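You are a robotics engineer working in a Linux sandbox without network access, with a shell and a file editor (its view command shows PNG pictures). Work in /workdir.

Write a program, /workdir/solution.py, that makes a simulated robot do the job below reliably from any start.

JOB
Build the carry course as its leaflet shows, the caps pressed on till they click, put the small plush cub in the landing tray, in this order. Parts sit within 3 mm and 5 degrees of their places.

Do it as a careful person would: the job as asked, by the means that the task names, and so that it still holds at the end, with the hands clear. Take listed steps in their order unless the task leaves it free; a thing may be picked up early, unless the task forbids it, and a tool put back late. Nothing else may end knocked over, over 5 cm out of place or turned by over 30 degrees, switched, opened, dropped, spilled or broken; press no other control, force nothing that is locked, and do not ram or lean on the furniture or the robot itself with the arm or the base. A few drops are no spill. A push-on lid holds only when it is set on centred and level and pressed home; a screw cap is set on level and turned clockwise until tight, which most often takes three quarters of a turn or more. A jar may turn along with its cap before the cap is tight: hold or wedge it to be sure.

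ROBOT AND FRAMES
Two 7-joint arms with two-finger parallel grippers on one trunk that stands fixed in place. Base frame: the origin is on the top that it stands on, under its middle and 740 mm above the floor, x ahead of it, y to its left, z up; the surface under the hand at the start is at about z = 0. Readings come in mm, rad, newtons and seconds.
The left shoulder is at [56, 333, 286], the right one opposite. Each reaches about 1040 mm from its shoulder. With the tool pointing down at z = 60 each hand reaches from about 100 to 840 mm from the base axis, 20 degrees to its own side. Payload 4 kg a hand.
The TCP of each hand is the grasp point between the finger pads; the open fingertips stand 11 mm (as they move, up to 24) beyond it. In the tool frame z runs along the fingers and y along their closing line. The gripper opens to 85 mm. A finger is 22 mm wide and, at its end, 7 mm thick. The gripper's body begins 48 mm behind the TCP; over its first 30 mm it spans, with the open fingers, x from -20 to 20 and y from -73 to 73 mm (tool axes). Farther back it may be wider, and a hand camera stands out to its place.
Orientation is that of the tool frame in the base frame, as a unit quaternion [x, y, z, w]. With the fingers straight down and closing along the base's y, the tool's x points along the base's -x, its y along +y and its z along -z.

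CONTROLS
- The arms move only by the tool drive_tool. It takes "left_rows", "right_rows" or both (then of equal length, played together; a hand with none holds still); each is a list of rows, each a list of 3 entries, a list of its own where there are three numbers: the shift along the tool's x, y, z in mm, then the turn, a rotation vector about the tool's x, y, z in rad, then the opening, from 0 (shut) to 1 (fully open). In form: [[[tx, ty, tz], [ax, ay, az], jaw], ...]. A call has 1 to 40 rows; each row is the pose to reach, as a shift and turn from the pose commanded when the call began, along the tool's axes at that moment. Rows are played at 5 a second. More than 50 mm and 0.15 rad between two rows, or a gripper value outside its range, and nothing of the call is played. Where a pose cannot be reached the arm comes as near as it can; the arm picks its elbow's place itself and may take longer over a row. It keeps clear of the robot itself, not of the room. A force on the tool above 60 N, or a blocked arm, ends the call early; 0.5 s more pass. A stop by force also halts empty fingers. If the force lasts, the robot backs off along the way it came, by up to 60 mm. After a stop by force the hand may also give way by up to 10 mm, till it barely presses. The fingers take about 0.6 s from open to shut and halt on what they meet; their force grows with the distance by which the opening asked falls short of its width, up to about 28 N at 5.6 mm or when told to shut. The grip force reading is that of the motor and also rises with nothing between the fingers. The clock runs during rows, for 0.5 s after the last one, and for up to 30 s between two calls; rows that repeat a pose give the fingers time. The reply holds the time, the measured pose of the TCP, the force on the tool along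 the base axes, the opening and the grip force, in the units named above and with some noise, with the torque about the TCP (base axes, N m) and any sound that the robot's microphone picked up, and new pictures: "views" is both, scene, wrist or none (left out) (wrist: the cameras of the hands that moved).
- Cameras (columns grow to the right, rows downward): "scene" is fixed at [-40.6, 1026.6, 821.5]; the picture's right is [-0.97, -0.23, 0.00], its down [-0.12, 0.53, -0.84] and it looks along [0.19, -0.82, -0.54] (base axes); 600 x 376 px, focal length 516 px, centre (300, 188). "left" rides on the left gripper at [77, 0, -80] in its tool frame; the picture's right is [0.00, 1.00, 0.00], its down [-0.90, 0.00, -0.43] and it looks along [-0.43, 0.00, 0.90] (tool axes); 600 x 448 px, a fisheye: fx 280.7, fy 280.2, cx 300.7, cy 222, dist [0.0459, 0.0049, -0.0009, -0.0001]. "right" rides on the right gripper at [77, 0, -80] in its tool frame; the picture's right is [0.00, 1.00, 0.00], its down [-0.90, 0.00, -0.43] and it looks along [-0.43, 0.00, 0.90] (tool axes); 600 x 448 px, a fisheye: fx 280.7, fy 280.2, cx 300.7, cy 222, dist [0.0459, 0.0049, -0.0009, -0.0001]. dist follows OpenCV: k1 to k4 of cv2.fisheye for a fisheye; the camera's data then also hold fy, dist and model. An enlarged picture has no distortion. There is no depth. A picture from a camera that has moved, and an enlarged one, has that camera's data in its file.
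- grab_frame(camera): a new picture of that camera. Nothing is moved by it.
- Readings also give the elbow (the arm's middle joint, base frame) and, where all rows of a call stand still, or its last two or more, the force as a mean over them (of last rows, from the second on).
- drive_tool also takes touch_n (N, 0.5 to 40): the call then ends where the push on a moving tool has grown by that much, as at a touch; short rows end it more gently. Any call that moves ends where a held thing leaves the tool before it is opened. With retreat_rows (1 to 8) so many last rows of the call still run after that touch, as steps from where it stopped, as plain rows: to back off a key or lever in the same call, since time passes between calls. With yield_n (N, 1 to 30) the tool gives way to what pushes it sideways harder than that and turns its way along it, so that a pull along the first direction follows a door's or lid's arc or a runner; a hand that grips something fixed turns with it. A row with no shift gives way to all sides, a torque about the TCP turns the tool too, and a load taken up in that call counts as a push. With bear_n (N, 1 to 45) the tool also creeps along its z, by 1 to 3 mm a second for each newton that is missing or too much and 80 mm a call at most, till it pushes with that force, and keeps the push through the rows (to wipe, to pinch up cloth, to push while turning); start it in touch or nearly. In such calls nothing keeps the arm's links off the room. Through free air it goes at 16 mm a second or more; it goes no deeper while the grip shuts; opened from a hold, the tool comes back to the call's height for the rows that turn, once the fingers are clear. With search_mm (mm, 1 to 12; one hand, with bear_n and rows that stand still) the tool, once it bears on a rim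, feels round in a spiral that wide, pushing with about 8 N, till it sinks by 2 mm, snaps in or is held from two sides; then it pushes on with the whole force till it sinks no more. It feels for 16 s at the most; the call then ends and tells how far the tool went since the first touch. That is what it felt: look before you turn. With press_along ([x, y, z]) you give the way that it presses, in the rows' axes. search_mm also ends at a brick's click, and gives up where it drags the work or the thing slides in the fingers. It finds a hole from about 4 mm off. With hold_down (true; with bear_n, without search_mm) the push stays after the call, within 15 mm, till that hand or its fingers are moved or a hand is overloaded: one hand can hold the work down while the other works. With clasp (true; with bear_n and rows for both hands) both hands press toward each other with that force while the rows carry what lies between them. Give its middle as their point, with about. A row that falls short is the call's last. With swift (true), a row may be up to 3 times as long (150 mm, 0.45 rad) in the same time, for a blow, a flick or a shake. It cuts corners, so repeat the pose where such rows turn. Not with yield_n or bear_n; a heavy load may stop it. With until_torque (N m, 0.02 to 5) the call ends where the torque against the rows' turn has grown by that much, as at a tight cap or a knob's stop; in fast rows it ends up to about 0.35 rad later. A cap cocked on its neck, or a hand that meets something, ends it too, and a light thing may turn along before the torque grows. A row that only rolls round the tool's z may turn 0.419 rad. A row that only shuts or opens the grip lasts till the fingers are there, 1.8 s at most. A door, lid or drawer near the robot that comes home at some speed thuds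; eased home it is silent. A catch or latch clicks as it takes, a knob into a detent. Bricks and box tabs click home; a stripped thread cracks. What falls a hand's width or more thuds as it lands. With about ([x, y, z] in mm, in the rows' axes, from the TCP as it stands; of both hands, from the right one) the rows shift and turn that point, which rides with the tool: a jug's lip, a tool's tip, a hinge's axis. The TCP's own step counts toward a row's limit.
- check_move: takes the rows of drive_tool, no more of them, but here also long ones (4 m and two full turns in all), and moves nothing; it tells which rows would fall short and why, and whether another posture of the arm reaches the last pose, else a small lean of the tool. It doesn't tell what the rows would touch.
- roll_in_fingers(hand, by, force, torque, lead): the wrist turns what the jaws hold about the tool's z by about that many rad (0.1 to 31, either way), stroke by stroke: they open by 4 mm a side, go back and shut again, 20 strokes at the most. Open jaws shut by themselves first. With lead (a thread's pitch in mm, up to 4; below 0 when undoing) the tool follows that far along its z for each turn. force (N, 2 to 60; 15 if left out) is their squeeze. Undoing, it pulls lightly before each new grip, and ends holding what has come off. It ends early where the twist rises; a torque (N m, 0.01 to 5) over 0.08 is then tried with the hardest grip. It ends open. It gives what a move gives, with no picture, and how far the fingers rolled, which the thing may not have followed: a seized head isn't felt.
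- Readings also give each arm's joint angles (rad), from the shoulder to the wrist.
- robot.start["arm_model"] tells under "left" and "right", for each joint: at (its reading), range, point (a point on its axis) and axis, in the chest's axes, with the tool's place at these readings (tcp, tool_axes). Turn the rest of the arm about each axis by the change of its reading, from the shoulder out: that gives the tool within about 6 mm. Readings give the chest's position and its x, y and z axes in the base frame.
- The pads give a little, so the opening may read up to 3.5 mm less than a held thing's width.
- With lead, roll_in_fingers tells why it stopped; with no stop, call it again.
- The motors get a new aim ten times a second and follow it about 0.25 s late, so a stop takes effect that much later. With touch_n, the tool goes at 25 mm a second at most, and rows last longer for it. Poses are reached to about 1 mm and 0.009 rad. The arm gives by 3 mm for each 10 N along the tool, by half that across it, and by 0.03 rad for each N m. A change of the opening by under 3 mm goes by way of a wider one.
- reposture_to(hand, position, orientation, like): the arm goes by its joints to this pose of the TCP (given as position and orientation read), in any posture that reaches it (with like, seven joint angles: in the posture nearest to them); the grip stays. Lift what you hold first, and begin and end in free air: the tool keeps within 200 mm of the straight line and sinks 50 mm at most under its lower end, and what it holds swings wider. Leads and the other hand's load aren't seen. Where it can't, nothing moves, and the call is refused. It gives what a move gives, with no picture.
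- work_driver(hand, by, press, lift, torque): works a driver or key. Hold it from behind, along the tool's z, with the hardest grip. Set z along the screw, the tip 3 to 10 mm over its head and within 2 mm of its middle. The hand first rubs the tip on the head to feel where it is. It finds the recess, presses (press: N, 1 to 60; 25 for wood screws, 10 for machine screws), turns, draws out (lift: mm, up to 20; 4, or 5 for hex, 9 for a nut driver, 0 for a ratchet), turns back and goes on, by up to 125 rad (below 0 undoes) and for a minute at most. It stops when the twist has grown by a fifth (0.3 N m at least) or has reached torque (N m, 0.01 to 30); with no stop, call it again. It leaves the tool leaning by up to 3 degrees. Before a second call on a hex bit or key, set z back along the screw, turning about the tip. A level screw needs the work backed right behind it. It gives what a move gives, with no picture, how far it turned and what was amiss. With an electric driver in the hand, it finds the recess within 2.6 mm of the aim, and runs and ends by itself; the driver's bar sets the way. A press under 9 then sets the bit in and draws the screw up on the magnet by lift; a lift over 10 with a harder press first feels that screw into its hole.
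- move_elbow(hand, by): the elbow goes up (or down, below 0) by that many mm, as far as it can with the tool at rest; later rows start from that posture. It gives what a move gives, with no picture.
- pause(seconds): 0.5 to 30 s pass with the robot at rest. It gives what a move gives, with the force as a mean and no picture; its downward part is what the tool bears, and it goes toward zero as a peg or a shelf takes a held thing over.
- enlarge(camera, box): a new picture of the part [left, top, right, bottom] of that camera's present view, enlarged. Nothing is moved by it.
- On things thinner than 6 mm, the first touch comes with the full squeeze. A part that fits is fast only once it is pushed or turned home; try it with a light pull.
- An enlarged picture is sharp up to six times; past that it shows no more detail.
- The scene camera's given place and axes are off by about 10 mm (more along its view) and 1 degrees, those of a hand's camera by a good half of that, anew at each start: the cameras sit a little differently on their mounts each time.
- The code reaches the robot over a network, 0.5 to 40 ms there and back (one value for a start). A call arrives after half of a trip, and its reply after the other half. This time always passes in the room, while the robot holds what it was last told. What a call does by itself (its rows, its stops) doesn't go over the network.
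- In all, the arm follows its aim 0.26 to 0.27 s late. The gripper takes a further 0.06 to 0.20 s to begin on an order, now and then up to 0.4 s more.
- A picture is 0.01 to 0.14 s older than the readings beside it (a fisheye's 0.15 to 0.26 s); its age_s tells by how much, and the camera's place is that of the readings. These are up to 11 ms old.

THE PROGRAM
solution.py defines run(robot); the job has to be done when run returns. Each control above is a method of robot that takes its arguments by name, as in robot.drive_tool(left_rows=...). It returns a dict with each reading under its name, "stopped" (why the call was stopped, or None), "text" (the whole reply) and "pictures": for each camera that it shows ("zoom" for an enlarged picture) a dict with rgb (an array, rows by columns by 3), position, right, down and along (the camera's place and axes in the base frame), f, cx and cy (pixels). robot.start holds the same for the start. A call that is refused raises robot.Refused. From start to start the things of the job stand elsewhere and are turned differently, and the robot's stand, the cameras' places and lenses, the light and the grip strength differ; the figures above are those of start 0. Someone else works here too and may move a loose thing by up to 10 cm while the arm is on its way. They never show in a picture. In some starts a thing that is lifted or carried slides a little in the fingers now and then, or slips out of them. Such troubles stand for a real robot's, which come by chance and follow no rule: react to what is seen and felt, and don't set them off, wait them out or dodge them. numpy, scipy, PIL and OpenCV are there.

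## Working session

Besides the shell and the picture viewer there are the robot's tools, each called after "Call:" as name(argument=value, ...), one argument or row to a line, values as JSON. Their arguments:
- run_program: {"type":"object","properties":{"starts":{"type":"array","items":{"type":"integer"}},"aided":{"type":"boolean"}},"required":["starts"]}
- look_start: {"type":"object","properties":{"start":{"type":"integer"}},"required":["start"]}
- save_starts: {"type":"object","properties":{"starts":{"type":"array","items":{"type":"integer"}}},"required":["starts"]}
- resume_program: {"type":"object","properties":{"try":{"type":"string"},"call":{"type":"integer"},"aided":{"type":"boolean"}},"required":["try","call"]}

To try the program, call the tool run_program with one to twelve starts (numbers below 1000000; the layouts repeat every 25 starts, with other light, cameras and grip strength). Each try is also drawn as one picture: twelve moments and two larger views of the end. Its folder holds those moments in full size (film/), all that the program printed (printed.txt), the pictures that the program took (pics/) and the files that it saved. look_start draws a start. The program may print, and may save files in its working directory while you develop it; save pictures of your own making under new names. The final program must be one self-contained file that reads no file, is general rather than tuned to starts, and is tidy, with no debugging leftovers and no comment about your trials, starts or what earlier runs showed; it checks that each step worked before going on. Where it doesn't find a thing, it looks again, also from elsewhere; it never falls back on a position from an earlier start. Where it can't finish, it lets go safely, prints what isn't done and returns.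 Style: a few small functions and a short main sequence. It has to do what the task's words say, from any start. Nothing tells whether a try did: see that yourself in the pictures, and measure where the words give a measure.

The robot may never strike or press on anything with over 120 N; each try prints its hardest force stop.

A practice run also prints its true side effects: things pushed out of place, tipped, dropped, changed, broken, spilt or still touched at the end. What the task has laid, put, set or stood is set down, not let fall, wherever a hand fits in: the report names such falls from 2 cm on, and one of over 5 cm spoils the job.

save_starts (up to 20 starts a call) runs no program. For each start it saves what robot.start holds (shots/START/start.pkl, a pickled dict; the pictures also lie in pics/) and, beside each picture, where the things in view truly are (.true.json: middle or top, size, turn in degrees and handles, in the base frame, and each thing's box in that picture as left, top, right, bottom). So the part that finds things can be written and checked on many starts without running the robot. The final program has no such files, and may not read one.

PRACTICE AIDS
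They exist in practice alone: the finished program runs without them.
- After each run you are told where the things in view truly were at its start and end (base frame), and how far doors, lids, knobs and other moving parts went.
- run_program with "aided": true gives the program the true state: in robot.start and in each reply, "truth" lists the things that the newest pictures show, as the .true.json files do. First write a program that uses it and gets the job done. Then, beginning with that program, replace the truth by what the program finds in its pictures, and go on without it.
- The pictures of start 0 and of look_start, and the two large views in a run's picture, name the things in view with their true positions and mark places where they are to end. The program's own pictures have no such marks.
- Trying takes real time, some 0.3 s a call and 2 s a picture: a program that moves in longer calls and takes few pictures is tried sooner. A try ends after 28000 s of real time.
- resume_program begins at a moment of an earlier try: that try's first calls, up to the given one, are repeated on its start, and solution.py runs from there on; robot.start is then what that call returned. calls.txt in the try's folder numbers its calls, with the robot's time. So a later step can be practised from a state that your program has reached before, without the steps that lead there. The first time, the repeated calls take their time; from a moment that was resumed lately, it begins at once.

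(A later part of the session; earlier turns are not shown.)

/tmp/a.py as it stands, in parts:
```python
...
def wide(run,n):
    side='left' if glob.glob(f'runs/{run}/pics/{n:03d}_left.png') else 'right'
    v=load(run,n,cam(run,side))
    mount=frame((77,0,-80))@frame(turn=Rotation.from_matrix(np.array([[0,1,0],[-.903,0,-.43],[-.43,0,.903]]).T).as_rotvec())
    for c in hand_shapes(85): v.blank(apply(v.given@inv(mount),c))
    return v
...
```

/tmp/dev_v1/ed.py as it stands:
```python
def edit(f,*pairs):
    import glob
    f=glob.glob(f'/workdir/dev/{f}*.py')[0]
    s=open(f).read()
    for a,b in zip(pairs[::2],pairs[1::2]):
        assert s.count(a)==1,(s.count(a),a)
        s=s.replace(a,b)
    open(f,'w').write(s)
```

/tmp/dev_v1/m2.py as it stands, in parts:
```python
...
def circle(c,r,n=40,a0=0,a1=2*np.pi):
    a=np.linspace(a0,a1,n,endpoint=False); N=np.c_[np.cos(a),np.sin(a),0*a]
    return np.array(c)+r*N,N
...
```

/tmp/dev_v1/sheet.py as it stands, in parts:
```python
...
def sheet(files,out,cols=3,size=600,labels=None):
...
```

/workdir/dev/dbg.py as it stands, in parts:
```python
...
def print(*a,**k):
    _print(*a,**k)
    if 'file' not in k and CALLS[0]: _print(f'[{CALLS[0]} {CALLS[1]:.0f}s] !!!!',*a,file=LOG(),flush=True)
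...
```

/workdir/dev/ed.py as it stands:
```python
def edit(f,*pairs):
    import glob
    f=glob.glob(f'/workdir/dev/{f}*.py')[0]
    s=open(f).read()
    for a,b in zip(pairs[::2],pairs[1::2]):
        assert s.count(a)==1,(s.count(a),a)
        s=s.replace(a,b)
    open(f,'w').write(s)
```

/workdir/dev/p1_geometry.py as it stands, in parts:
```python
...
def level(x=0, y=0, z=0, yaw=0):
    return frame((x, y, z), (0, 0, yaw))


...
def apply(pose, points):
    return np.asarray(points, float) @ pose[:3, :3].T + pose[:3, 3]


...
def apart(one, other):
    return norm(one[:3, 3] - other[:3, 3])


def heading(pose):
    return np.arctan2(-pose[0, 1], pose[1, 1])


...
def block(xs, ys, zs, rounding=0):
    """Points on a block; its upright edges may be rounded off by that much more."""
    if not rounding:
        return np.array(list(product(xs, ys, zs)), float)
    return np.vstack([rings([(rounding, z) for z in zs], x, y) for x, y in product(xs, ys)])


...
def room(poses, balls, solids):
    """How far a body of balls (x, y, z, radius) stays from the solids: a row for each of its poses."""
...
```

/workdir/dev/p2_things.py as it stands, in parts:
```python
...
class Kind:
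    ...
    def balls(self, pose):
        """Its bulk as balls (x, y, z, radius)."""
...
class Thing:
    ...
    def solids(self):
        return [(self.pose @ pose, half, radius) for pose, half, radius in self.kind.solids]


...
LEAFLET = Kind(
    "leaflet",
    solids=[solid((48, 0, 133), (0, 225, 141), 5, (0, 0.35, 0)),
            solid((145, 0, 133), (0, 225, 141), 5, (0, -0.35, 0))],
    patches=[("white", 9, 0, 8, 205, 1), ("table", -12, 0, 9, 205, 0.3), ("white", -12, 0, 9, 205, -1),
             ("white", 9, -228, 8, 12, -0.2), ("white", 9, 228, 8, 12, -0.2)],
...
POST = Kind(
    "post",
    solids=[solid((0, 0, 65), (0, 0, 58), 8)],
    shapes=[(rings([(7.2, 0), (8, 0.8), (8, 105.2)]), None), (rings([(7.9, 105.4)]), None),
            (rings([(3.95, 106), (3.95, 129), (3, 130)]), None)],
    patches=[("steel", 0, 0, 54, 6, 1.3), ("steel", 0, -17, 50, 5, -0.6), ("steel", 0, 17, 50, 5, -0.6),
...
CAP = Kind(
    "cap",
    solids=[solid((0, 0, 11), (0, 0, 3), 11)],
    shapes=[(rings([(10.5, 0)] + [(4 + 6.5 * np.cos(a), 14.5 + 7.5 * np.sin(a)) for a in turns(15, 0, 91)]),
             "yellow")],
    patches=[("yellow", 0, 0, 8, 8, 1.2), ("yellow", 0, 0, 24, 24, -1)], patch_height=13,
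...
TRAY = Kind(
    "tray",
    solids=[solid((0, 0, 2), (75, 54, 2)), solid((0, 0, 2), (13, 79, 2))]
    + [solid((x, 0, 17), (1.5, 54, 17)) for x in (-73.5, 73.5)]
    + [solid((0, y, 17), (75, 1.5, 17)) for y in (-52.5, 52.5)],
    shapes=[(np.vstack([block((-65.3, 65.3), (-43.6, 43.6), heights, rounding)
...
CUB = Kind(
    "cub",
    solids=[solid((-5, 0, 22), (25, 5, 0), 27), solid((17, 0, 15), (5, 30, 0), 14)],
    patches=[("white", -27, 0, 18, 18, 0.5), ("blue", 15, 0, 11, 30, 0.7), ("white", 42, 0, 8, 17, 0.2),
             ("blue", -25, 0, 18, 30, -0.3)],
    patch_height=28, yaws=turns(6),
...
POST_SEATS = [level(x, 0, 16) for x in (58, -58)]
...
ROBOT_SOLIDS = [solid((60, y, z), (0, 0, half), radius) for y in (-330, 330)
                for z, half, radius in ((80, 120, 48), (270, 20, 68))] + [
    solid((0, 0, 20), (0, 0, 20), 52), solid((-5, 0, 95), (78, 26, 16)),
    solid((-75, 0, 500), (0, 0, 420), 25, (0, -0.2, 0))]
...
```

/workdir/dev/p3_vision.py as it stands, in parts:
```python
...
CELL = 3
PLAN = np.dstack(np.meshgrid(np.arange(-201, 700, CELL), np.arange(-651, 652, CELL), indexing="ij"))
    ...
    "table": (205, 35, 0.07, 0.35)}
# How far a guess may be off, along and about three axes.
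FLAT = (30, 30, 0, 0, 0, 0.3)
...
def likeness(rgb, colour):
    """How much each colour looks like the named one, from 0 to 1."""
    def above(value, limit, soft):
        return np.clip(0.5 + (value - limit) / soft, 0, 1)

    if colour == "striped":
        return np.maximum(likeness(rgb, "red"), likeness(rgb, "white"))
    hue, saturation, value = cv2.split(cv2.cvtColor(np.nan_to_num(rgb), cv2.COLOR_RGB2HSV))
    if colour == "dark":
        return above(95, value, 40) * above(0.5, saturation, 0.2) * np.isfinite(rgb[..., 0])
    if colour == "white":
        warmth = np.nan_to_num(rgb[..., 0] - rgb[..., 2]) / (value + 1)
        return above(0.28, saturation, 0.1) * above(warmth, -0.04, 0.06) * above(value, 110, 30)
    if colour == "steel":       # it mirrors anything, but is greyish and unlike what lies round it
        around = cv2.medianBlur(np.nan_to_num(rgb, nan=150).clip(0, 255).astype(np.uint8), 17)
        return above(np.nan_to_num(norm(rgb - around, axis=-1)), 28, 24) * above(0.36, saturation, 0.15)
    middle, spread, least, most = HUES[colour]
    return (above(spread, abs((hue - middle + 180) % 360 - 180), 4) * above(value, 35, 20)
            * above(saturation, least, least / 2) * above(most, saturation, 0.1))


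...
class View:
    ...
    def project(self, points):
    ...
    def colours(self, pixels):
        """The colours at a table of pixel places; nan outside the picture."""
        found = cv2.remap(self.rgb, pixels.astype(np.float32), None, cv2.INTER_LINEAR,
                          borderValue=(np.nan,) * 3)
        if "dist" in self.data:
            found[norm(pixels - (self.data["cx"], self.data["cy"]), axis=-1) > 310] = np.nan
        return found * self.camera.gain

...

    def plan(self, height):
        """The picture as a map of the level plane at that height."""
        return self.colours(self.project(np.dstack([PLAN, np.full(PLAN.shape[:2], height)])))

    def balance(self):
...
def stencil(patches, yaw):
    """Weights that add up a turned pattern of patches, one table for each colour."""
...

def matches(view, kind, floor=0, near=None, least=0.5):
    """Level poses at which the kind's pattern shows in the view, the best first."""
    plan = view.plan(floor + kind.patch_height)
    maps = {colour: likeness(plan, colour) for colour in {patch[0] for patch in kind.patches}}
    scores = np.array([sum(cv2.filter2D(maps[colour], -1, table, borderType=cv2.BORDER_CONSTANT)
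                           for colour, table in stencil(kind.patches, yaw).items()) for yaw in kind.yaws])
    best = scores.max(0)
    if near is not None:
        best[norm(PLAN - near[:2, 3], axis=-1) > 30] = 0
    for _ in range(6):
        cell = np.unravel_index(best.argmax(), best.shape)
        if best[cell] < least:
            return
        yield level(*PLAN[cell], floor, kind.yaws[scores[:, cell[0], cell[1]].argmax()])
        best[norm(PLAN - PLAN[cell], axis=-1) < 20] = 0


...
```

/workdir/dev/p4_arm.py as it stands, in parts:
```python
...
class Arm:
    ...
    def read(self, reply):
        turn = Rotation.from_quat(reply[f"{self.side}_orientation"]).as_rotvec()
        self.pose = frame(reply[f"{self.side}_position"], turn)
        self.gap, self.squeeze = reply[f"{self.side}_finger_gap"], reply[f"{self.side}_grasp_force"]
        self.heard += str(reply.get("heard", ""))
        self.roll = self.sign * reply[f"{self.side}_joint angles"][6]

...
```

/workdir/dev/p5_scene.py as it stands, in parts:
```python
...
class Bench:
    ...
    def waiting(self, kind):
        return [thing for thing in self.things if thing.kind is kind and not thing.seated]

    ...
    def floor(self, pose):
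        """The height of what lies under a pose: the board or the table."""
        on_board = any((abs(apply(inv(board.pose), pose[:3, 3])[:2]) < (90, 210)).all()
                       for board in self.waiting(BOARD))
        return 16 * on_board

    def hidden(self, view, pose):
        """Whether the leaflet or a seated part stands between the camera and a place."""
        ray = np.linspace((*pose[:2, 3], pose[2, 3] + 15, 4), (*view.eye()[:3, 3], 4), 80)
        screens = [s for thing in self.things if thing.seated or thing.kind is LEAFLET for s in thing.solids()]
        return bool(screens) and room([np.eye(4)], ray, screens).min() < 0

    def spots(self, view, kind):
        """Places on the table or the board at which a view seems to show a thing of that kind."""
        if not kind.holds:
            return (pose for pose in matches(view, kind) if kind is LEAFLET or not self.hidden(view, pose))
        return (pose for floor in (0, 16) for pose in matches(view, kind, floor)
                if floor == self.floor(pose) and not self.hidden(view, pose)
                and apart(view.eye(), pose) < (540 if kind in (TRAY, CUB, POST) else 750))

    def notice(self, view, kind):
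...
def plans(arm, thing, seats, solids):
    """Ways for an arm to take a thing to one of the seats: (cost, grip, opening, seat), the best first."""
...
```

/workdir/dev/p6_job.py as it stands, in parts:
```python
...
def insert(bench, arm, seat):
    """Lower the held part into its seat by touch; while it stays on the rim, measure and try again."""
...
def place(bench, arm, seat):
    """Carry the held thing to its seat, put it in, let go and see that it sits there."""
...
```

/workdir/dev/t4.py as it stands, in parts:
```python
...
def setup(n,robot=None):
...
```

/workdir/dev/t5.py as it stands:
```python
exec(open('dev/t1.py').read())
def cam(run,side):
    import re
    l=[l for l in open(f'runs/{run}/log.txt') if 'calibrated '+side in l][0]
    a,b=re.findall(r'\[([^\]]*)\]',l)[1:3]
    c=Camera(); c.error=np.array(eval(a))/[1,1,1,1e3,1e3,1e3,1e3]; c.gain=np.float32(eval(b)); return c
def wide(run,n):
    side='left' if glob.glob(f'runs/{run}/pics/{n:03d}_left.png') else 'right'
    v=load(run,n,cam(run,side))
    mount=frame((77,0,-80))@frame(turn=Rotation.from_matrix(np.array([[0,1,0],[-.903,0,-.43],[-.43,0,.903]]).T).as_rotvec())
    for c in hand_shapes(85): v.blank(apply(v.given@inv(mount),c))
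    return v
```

View /workdir/v/a.png

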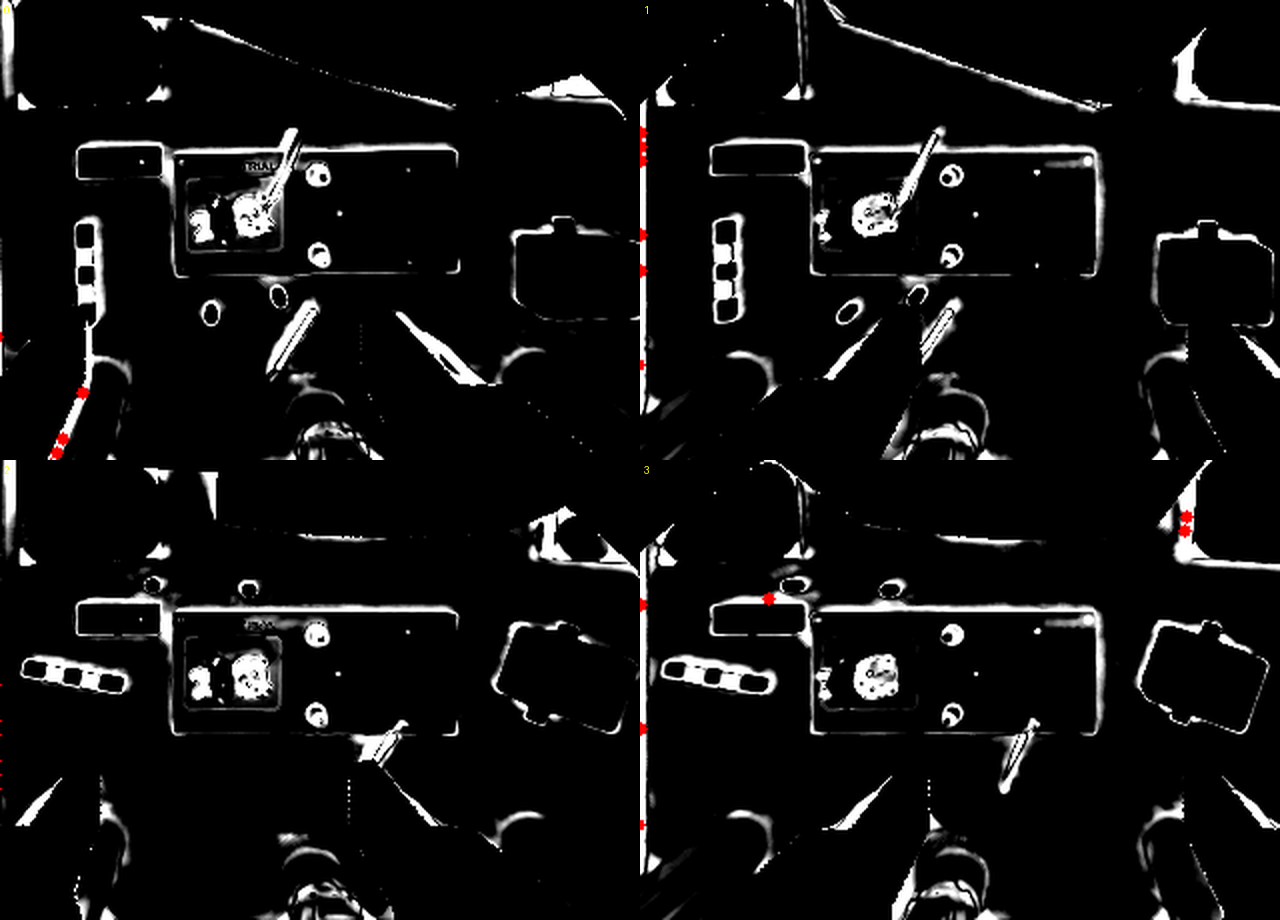

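```bash
cd /workdir; cat > /tmp/e.py <<'EOF'
import sys,re; sys.path.insert(0,'dev')
from ed import edit
edit('p3_','''    if colour == "white":
        warmth = np.nan_to_num(rgb[..., 0] - rgb[..., 2]) / (value + 1)
        return above(0.28, saturation, 0.1) * above(warmth, -0.04, 0.06) * above(value, 110, 30)
    if colour == "steel":       # it mirrors anything, but is greyish and unlike what lies round it
        around = cv2.medianBlur(np.nan_to_num(rgb, nan=150).clip(0, 255).astype(np.uint8), 17)
        return above(np.nan_to_num(norm(rgb - around, axis=-1)), 28, 24) * above(0.36, saturation, 0.15)
''','''    if colour in GREYS:
        warmth = np.nan_to_num(rgb[..., 0] - rgb[..., 2]) / (value + 1)
        return (above(0.28, saturation, 0.1) * above(warmth, GREYS[colour][0], 0.06)
                * above(value, GREYS[colour][1], 30))
''','''# How far a guess may be off, along''','''GREYS = {"white": (-0.04, 110), "steel": (-0.11, 60)}      # least warmth and least brightness
# How far a guess may be off, along''',
'''    def plan(self, height):
        """The picture as a map of the level plane at that height."""
        return self.colours(self.project(np.dstack([PLAN, np.full(PLAN.shape[:2], height)])))
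''','''    def plan(self, height, screens=()):
        """The picture as a map of the level plane at that height, without what the screens hide."""
        plan = self.colours(self.project(np.dstack([PLAN, np.full(PLAN.shape[:2], height)])))
        eye = self.eye()[:3, 3]
        for pose, half, radius in screens:
            rays = apply(pose, block(*np.outer(half + radius, (-1, 1)))) - eye
            shade = eye[:2] + rays[:, :2] * (eye[2] - height) / np.maximum(-rays[:, 2:], 30)
            cells = (shade - PLAN[0, 0])[:, ::-1] / CELL
            cv2.fillConvexPoly(plan, cv2.convexHull(cells.astype(np.int32)), (np.nan,) * 3)
        return plan
''',
'def matches(view, kind, floor=0, near=None, least=0.5):','def matches(view, kind, floor=0, screens=(), near=None):',
'view.plan(floor + kind.patch_height)','view.plan(floor + kind.patch_height, screens)',
'best[cell] < least','best[cell] < 0.5',
'''        best[norm(PLAN - PLAN[cell], axis=-1) < 20] = 0''','''        best[norm(PLAN - PLAN[cell], axis=-1) < (20 if kind is CAP else 45)] = 0''')
edit('p5_','''    def hidden(self, view, pose):
        """Whether the leaflet or a seated part stands between the camera and a place."""
        ray = np.linspace((*pose[:2, 3], pose[2, 3] + 15, 4), (*view.eye()[:3, 3], 4), 80)
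        screens = [s for thing in self.things if thing.seated or thing.kind is LEAFLET for s in thing.solids()]
        return bool(screens) and room([np.eye(4)], ray, screens).min() < 0

''','''    def screens(self, kind):
        """What hides the table and could be taken for a thing of that kind."""
        tall = [thing for thing in self.things if thing.kind is LEAFLET or thing.seated and thing.kind is not TRAY]
        return ROBOT_SOLIDS + [solid for thing in tall if kind is not LEAFLET for solid in thing.solids()]

''','''            return (pose for pose in matches(view, kind) if kind is LEAFLET or not self.hidden(view, pose))
        return (pose for floor in (0, 16) for pose in matches(view, kind, floor)
                if floor == self.floor(pose) and not self.hidden(view, pose)
                and apart(view.eye(), pose) < (540 if kind in (TRAY, CUB, POST) else 750))
''','''            return matches(view, kind, 0, self.screens(kind))
        return (pose for floor in (0, 16) for pose in matches(view, kind, floor, self.screens(kind))
                if floor == self.floor(pose) and apart(view.eye(), pose) < (540 if kind in (TRAY, CUB, POST) else 750))
''')
EOF
python3 /tmp/e.py; cp dev/t5.py /tmp/a.py; cat >> /tmp/a.py <<'EOF'
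import re
ims=[]
for run,n in (('018_start40',266),('018_start40',287),('018_start32',454),('018_start32',473),('018_start32',586),('018_start32',656)):
    v=wide(run,n)
    l=[l for l in open(f'runs/{run}/log.txt') if 'sight leaflet' in l][-1]; x,y,_,a=map(float,re.findall(r'\(([-\d.]+),([-\d.]+),([-\d.]+) y([-\d.]+)',l)[0])
    S=ROBOT_SOLIDS+Thing(LEAFLET,level(x,y,0,np.radians(a))).solids()
    p=v.plan(10,S); w=likeness(p,'steel')
    w=(np.dstack([w]*3)*255).astype(np.uint8); w[np.isnan(p[...,0])]=(0,0,90)
    sc=np.array([cv2.filter2D(likeness(p,'steel'),-1,stencil(POST.patches,y)['steel']) for y in POST.yaws]).max(0)
    out=[]
    for m in matches(v,POST,0,S):
        i,j=((m[:2,3]-PLAN[0,0])/CELL).astype(int); out.append(f'{m[0,3]:.0f},{m[1,3]:.0f}:{sc[i,j]:.2f}'); cv2.circle(w,(int(j),int(i)),3,(255,0,0),-1)
    print(run,n,out)
    ims+=[w[::-1,::-1].copy()]
sheet(ims,'v/a.png',3,500)
EOF
python3 /tmp/a.py; cat > dev/t6.py <<'EOF'
import sys; sys.path.insert(0,'dev')
exec(open('dev/t4.py').read().split("if __name__")[0])
rng=np.random.default_rng(0); res=[]
while len(res)<40:
    n=int(rng.integers(20)); b=setup(n); b.things.remove(b.waiting(POST)[0])
    sp=level(rng.uniform(150,480),rng.uniform(-150,330),0,rng.uniform(0,6.28)); sp[2,3]=b.floor(sp)
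    th=Thing(POST,sp@POST.rests[0]); sol=b.solids()
    if room([np.eye(4)],POST.balls(th.pose),sol).min()<-0.1: continue
    out=[]
    for a in b.arms.values():
        P=plans(a,th,[a.board@POST_SEATS[0]@level(yaw=y) for y in POST.alike],sol)
        out.append(f'{P[0][0]:.0f}' if P else '-')
    res.append(out); print(f'{sp[0,3]:.0f},{sp[1,3]:.0f},{np.degrees(heading(sp)):.0f}:{"/".join(out)}',end='  ')
EOF
python3 dev/t6.py
```

```text
018_start40 266 ['219,-498:1.02', '135,30:0.98', '120,-174:0.91', '390,42:0.90', '501,-381:0.88', '237,-297:0.78']
018_start40 287 ['-129,111:1.05', '384,57:1.06', '138,30:1.04', '564,231:1.04', '609,231:0.96', '-84,108:0.84']
018_start32 454 ['279,-474:0.98', '513,-429:0.79', '345,-282:0.72', '-105,303:0.70', '357,-444:0.69', '213,-111:0.68']
018_start32 473 ['549,228:1.17', '204,-99:0.92', '651,-453:0.70', '546,-366:0.69', '-129,-51:0.40', '279,-453:0.62']
018_start32 586 ['195,-99:1.15', '486,372:0.90', '-69,-324:0.77', '-192,-483:0.16', '-111,309:0.70', '237,-120:0.61']
018_start32 656 ['696,339:1.19', '201,-114:0.87', '276,-222:0.84', '345,-222:0.80', '696,384:0.77', '222,-168:0.72']
208,264,-165:-/-  277,329,-7:-/-  365,180,140:-/-  262,38,-40:-/-  169,11,54:-/33  284,-55,33:-/37  249,173,72:-/31  463,71,-87:-/-  392,191,-25:-/-  155,265,-7:30/30  155,214,-176:32/35  457,-118,-57:36/-  264,57,-12:-/-  336,-26,87:37/36  254,-62,-43:30/31  281,287,-158:-/-  179,321,-154:-/-  255,-60,-118:-/-  278,-120,-99:-/-  179,40,-46:33/34  359,88,59:-/-  341,-55,-69:30/39  440,-108,-105:-/-  290,320,-10:-/-  338,-105,141:30/30  343,-91,-24:33/-  163,192,-155:35/37  266,-68,141:32/36  399,61,-148:40/39  178,184,118:-/-  158,-72,-42:31/31  154,192,-102:-/-  352,-115,89:31/29  340,39,-3:-/-  200,133,-109:-/32  195,0,-102:-/42  156,128,69:34/-  291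,-131,70:30/29  462,-72,-53:-/-  279,74,-64:34/34  
```

View /workdir/v/a.png

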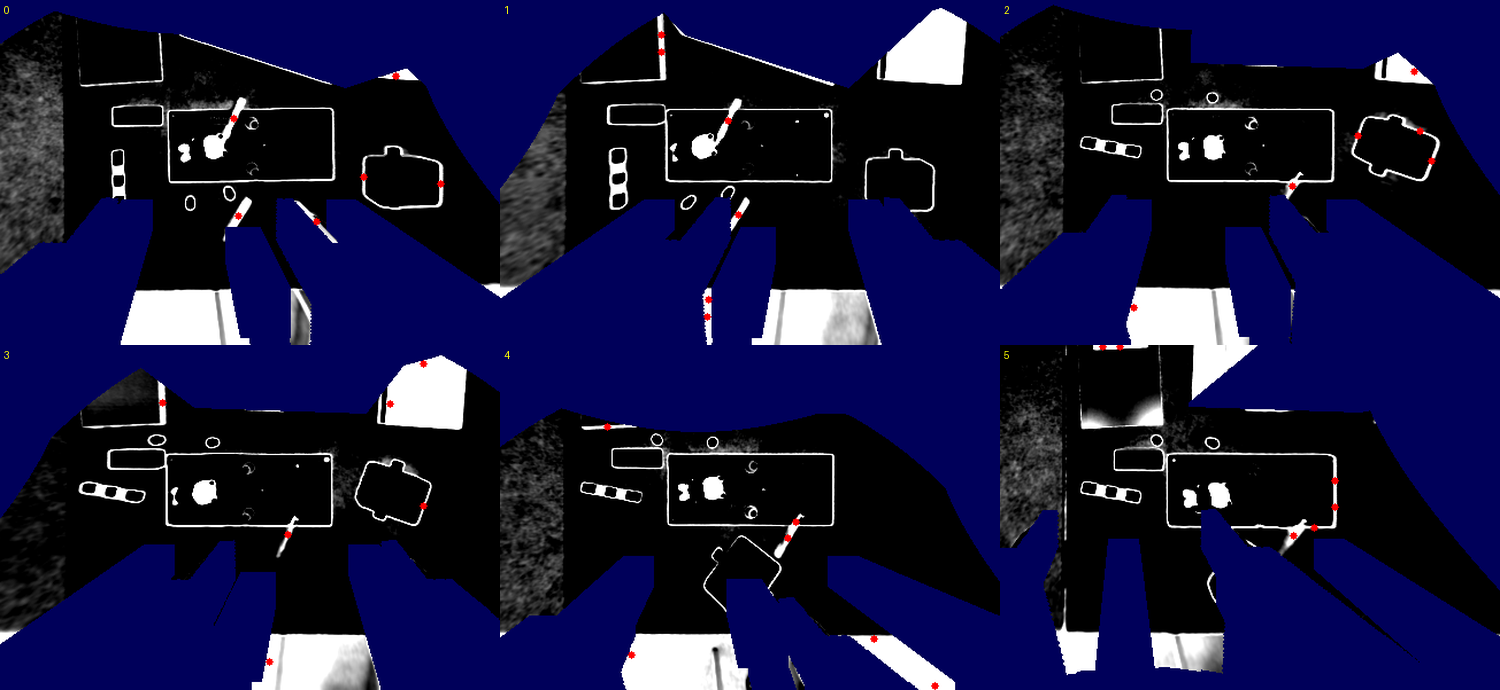

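```bash
cd /workdir/dev; wc -l p*.py; cat build.sh; cat p1_geometry.py p2_things.py
```

```text
  108 p1_geometry.py
  198 p2_things.py
  213 p3_vision.py
  173 p4_arm.py
  238 p5_scene.py
  208 p6_job.py
 1138 total
#!/bin/bash
# usage: build.sh [final]
cd /workdir
if [ "$1" = final ]; then cat dev/p[1-9]_*.py | grep -v '#D$' > solution.py
else (cat dev/p[1-9]_*.py; echo; cat dev/dbg.py $1) > solution.py; fi
python3 -c "import solution" && wc -l solution.py
"""Build the carry course (posts, crossbar, caps, tray) and put the plush cub in the tray.

Both hand cameras are first calibrated on the board. Each part is then found in a picture,
gripped where the hand has most room, measured again in the fingers, lowered by touch and
checked in its seat. Lengths are in mm and angles in rad. Poses are 4 x 4 matrices; a part's
own frame lies in the middle of its underside, z up, x along its length.
"""
from contextlib import suppress
from dataclasses import dataclass
from functools import cache
from itertools import chain, islice, product

import cv2
import numpy as np
from numpy.linalg import inv, norm
from scipy.spatial.transform import Rotation


class Trouble(Exception):
    """A step did not work out."""


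class Cramped(Trouble):
    """The fingers found no room beside a thing."""


# ---------------------------------------------------------------------------- geometry

def frame(place=(0, 0, 0), turn=(0, 0, 0)):
    pose = np.eye(4)
    pose[:3, :3] = cv2.Rodrigues(np.array(turn, float))[0]
    pose[:3, 3] = place
    return pose


def level(x=0, y=0, z=0, yaw=0):
    return frame((x, y, z), (0, 0, yaw))


def downward(x, y, z, yaw, tilt=0):
    """A tool pose with the fingers down, tilted about their closing line."""
    return level(x, y, z, yaw) @ frame(turn=(0, np.pi - tilt, 0))


def raised(pose, height):
    return level(z=height) @ pose


def backed(pose, distance):
    return pose @ level(z=-distance)


def apply(pose, points):
    return np.asarray(points, float) @ pose[:3, :3].T + pose[:3, 3]


def offset(start, end):
    """The shift and the turn from one pose to another, in the first one's axes."""
    step = inv(start) @ end
    return step[:3, 3], Rotation.from_matrix(step[:3, :3]).as_rotvec()


def apart(one, other):
    return norm(one[:3, 3] - other[:3, 3])


def heading(pose):
    return np.arctan2(-pose[0, 1], pose[1, 1])


def wrapped(angle):
    return (angle + np.pi) % (2 * np.pi) - np.pi


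def between(start, end, shift=40, turn=0.12):
    """Poses on the straight way to end, at most that far from each other."""
    way, swing = offset(start, end)
    count = int(max(norm(way) / shift, norm(swing) / turn)) + 1
    return [start @ frame(way * i / count, swing * i / count) for i in range(1, count + 1)]


def rings(profile, x=0, y=0):
    """Points on a turned body, given as (radius, height) pairs."""
    around = np.linspace(0, 2 * np.pi, 48, endpoint=False)
    return np.array([(x + r * np.cos(a), y + r * np.sin(a), z) for r, z in profile for a in around])


def block(xs, ys, zs, rounding=0):
    """Points on a block; its upright edges may be rounded off by that much more."""
    if not rounding:
        return np.array(list(product(xs, ys, zs)), float)
    return np.vstack([rings([(rounding, z) for z in zs], x, y) for x, y in product(xs, ys)])


def solid(centre, half, radius=0, turn=(0, 0, 0)):
    """Something to keep clear of: a box that is swollen by radius."""
    return frame(centre, turn), np.array(half, float), radius


def room(poses, balls, solids):
    """How far a body of balls (x, y, z, radius) stays from the solids: a row for each of its poses."""
    places, halves, radii = (np.array(column) for column in zip(*solids))
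    inward = (inv(places) @ np.array(poses)[:, None])[..., :3, :]
    beyond = abs(inward[..., :3] @ balls[:, :3].T + inward[..., 3:]) - halves[..., None]
    distance = np.sqrt((np.maximum(beyond, 0) ** 2).sum(2)) + np.minimum(beyond.max(2), 0)
    return (distance - balls[:, 3]).min(2) - radii


# ---------------------------------------------------------------------------- the things

@dataclass(eq=False)
class Kind:
    """What is known of one kind of thing."""
    name: str
    solids: list            # its bulk
    shapes: list = ()       # convex point clouds with their colours, for fitting its edges
    shows: float = 1        # the share of these edges that it does not hide itself
    patches: list = ()      # (colour, x, y, half length, half width, weight), seen from above
    patch_height: float = 0
    yaws: tuple = (0,)      # the turns in which the patches are tried
    rests: tuple = (level(),)   # how it may lie where the patches show
    holds: list = ()        # (x, y, yaw) of the fingers on it
    tip_heights: tuple = ()
    openings: tuple = ()
    shut: float = 0         # the opening that is asked for to hold it
    width: float = 0        # between the fingers that hold it
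    release: float = 0      # the opening that lets it go in its seat
    depth: float = 0        # how far it slides into its seat
    alike: tuple = (0, np.pi)   # turns that leave it looking the same
    count: int = 1

    def points(self, pose):
        return apply(pose, np.vstack([cloud for cloud, _ in self.shapes]))

    def balls(self, pose):
        """Its bulk as balls (x, y, z, radius)."""
        balls = []
        for place, half, radius in self.solids:
            spread = [np.linspace(-h, h, int(h / 8) + 1 + (h > 0)) for h in half]
            balls += [(*point, radius) for point in apply(pose @ place, block(*spread))]
        return np.array(balls)


@dataclass(eq=False)
class Thing:
    kind: Kind
    pose: np.ndarray
    seated: bool = False

    def solids(self):
        return [(self.pose @ pose, half, radius) for pose, half, radius in self.kind.solids]


def turns(step, start=0, end=360):
    return tuple(np.radians(np.arange(start, end, step)))


def lying(middle, radius, yaw):
    """A turned part on its side, its own x pointing down."""
    return level(yaw=yaw) @ frame((-middle, 0, radius), (0, np.pi / 2, 0))


ROUND = turns(30)


BOARD = Kind(
    "board",
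    solids=[solid((0, 0, 8), (90, 210, 8))]
    + [solid((x, 0, 14), (0, 0, 14), 14) for x in (-58, 58)]
    + [solid((x, -125, 16), (0, 0, 15), 4) for x in (-66, 66)],
    shapes=[(block((-90, 90), (-210, 210), (16,)), None),
            (block((-42.2, 42.2), (63.2, 183), (16,), 14), "green"),
            (np.array([(-10.2, -28.5, 16), (10.2, -28.5, 16), (0, -45, 16)]), "dark")]
    + [(rings([(19.1, 16), (19.1, 17), (12.5, 40)], x), "dark") for x in (-58, 58)],
    patches=[("green", 0, 123, 54, 72, 0.6), ("wood", 0, -85, 88, 123, 0.6),
             ("wood", -73, 123, 15, 85, 0.1), ("wood", 73, 123, 15, 85, 0.1),
             ("wood", -100, 0, 8, 210, -0.2), ("wood", 100, 0, 8, 210, -0.2)],
    patch_height=16, yaws=turns(5))

HOLDER = Kind(
    "post holder",
    solids=[solid((0, 0, 11), (60, 22, 11))],
    shapes=[(block((-60, 60), (-22, 22), heights), None) for heights in ((22,), (0, 22))],
    patches=[("wood", 0, 0, 58, 19, 1), ("wood", 0, -33, 58, 7, -0.5), ("wood", 0, 33, 58, 7, -0.5),
             ("wood", -70, 0, 6, 19, -0.2), ("wood", 70, 0, 6, 19, -0.2)],
    patch_height=19, yaws=turns(6, 0, 180))

LEAFLET = Kind(
    "leaflet",
    solids=[solid((48, 0, 133), (0, 225, 141), 5, (0, 0.35, 0)),
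            solid((145, 0, 133), (0, 225, 141), 5, (0, -0.35, 0))],
    patches=[("white", 9, 0, 8, 205, 1), ("table", -12, 0, 9, 205, 0.3), ("white", -12, 0, 9, 205, -1),
             ("white", 9, -228, 8, 12, -0.2), ("white", 9, 228, 8, 12, -0.2)],
    yaws=turns(2, -44, 46))

POST = Kind(
    "post",
    solids=[solid((0, 0, 65), (0, 0, 58), 8)],
    shapes=[(rings([(7.2, 0), (8, 0.8), (8, 105.2)]), None), (rings([(7.9, 105.4)]), None),
            (rings([(3.95, 106), (3.95, 129), (3, 130)]), None)],
    patches=[("steel", 0, 0, 54, 6, 1.3), ("steel", 0, -17, 50, 5, -0.6), ("steel", 0, 17, 50, 5, -0.6),
             ("steel", -85, 0, 12, 6, -0.3), ("steel", 85, 0, 12, 6, -0.3)],
    patch_height=10, yaws=turns(4, 0, 180),
    rests=[lying(middle, 8, yaw) for middle in (48, 60) for yaw in (0, np.pi)],
    holds=[(0, 0, yaw) for yaw in ROUND] + [(-8.5, 0, yaw) for yaw in (0, np.pi)],
    tip_heights=(72, 52), openings=(38, 26), width=16, release=36, depth=24, alike=ROUND, count=2)

BAR = Kind(
    "crossbar",
    solids=[solid((0, 0, 6), (75, 11, 6))],
    shapes=[(block((-75, 75), (-11, 11), (0, 12)), "striped")]
    + [(block((14 * s, 40 * s), (-11, 11), (12,)), "white") for s in (-1, 1)]
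    + [(rings([(4.5, 12)], x), None) for x in (-58, 58)],
    patches=[("red", x, 0, 13, 9, 0.25) for x in (-57, 0, 57)]
    + [("white", x, 0, 11, 9, 0.2) for x in (-27, 27)]
    + [("red", x, 0, 9, 9, -0.3) for x in (-27, 27)],
    patch_height=10, yaws=turns(5, 0, 180),
    holds=[(x, 0, yaw) for x in range(-45, 46, 15) for yaw in (0, np.pi)],
    tip_heights=(2, 5), openings=(38, 27), width=22, release=38, depth=25)

CAP = Kind(
    "cap",
    solids=[solid((0, 0, 11), (0, 0, 3), 11)],
    shapes=[(rings([(10.5, 0)] + [(4 + 6.5 * np.cos(a), 14.5 + 7.5 * np.sin(a)) for a in turns(15, 0, 91)]),
             "yellow")],
    patches=[("yellow", 0, 0, 8, 8, 1.2), ("yellow", 0, 0, 24, 24, -1)], patch_height=13,
    rests=[level()] + [lying(11, 10.5, yaw) for yaw in turns(45)],
    holds=[(0, 0, yaw) for yaw in turns(15)] + [(-6, 0, yaw) for yaw in (0, np.pi)],
    tip_heights=(4, 8), openings=(37, 27), width=21, release=37, depth=13, alike=ROUND, count=2)

TRAY = Kind(
    "tray",
    solids=[solid((0, 0, 2), (75, 54, 2)), solid((0, 0, 2), (13, 79, 2))]
    + [solid((x, 0, 17), (1.5, 54, 17)) for x in (-73.5, 73.5)]
    + [solid((0, y, 17), (75, 1.5, 17)) for y in (-52.5, 52.5)],
    shapes=[(np.vstack([block((-65.3, 65.3), (-43.6, 43.6), heights, rounding)
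                        for heights, rounding in (((0,), 6), ((4, 33.8), 10))]), "orange")]
    + [(block((-13, 13), (54 * s, 78.5 * s), (4,)), "orange") for s in (-1, 1)]
    + [(rings([(4.6, 4)], 0, y), None) for y in (-66, 66)],
    shows=0.65,
    patches=[("orange", 0, 0, 72, 51, 1.6), ("orange", 0, 0, 92, 70, -1)],
    patch_height=22, yaws=turns(5, 0, 180),
    holds=[(x, y, yaw) for x in (-73.5, 73.5) for y in (0, -20, 20) for yaw in (-np.pi / 2, np.pi / 2)],
    tip_heights=(9,), openings=(26,), width=3, release=24, depth=18)

CUB = Kind(
    "cub",
    solids=[solid((-5, 0, 22), (25, 5, 0), 27), solid((17, 0, 15), (5, 30, 0), 14)],
    patches=[("white", -27, 0, 18, 18, 0.5), ("blue", 15, 0, 11, 30, 0.7), ("white", 42, 0, 8, 17, 0.2),
             ("blue", -25, 0, 18, 30, -0.3)],
    patch_height=28, yaws=turns(6),
    holds=[(-12, 0, yaw) for yaw in (0, np.pi)], tip_heights=(8, 16), openings=(85, 68),
    shut=22, width=22, release=64, depth=30)

# Places in the board's frame and in the holder's.
POST_SEATS = [level(x, 0, 16) for x in (58, -58)]
BAR_SEAT = level(0, 0, 121)
CAP_SEATS = [level(x, 0, 133) for x in (58, -58)]
TRAY_SEAT = level(0, -125, 16, np.pi / 2)
CUB_SEAT = raised(TRAY_SEAT, 4)
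HOLDER_HOLES = [level(x, 0, 4) for x in (-32, 32)]

# The robot's own columns, and its camera mast with foot and bracket.
ROBOT_SOLIDS = [solid((60, y, z), (0, 0, half), radius) for y in (-330, 330)
                for z, half, radius in ((80, 120, 48), (270, 20, 68))] + [
    solid((0, 0, 20), (0, 0, 20), 52), solid((-5, 0, 95), (78, 26, 16)),
    solid((-75, 0, 500), (0, 0, 420), 25, (0, -0.2, 0))]
TABLE = solid((0, 0, -50), (2000, 2000, 50))
BOOKS = solid((0, 0, -36), (2000, 2000, 50))        # the height of what else may lie on it


WIDE_OPEN = 85


@cache
def hand_balls(opening):
    """The hand and the wrist as balls in the tool frame, the bulky ones with a margin."""
    balls = [(0, 0, -95, 46), (0, 0, -130, 50), (0, 0, -170, 55), (0, 0, -215, 55), (0, 0, -260, 55),
             (0, 0, -310, 68), (85, 0, -93, 32), (55, 0, -105, 24), (-45, 0, -110, 36),
             (60, -25, -160, 34), (60, 25, -160, 34)]
    for side in (-1, 1):
        pad = side * opening / 2
        for x, (z, thick) in product((-11, 0, 11), ((24, 7), (18, 12), (11, 13), (3, 15), (-5, 18), (-14, 22))):
            balls += [(x, pad, z, 0), (x, pad + side * thick, z, 0)]
        balls += [(0, pad + side * 14, -30, 20), (0, side * (40 + 0.15 * opening), -60, 25)]
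    return np.array(balls, float)


def hand_shapes(gap):
    """The parts of the hand that its camera sees, as convex clouds in the tool frame."""
    tip = 23 - 12 * (gap / WIDE_OPEN) ** 3
    shapes = [block((-20, 20), (-45, 45), (-56, -78))]
    for side in (-1, 1):
        pad = side * (gap / 2 - 0.4)
        shapes += [block((-11, 11), (pad, pad + 8 * side), (tip, tip - 38)),
                   np.vstack([block((-11, 11), (pad + 2 * side, pad + 18 * side), (tip - 24, tip - 38)),
                              block((-18, 18), (12 * side, (45 + gap / 5) * side), (-56,))])]
    return shapes


def loaded_balls(kind, grip):
    """The same for a hand that holds a part."""
    return np.vstack([hand_balls(kind.width), kind.balls(inv(grip))])
```

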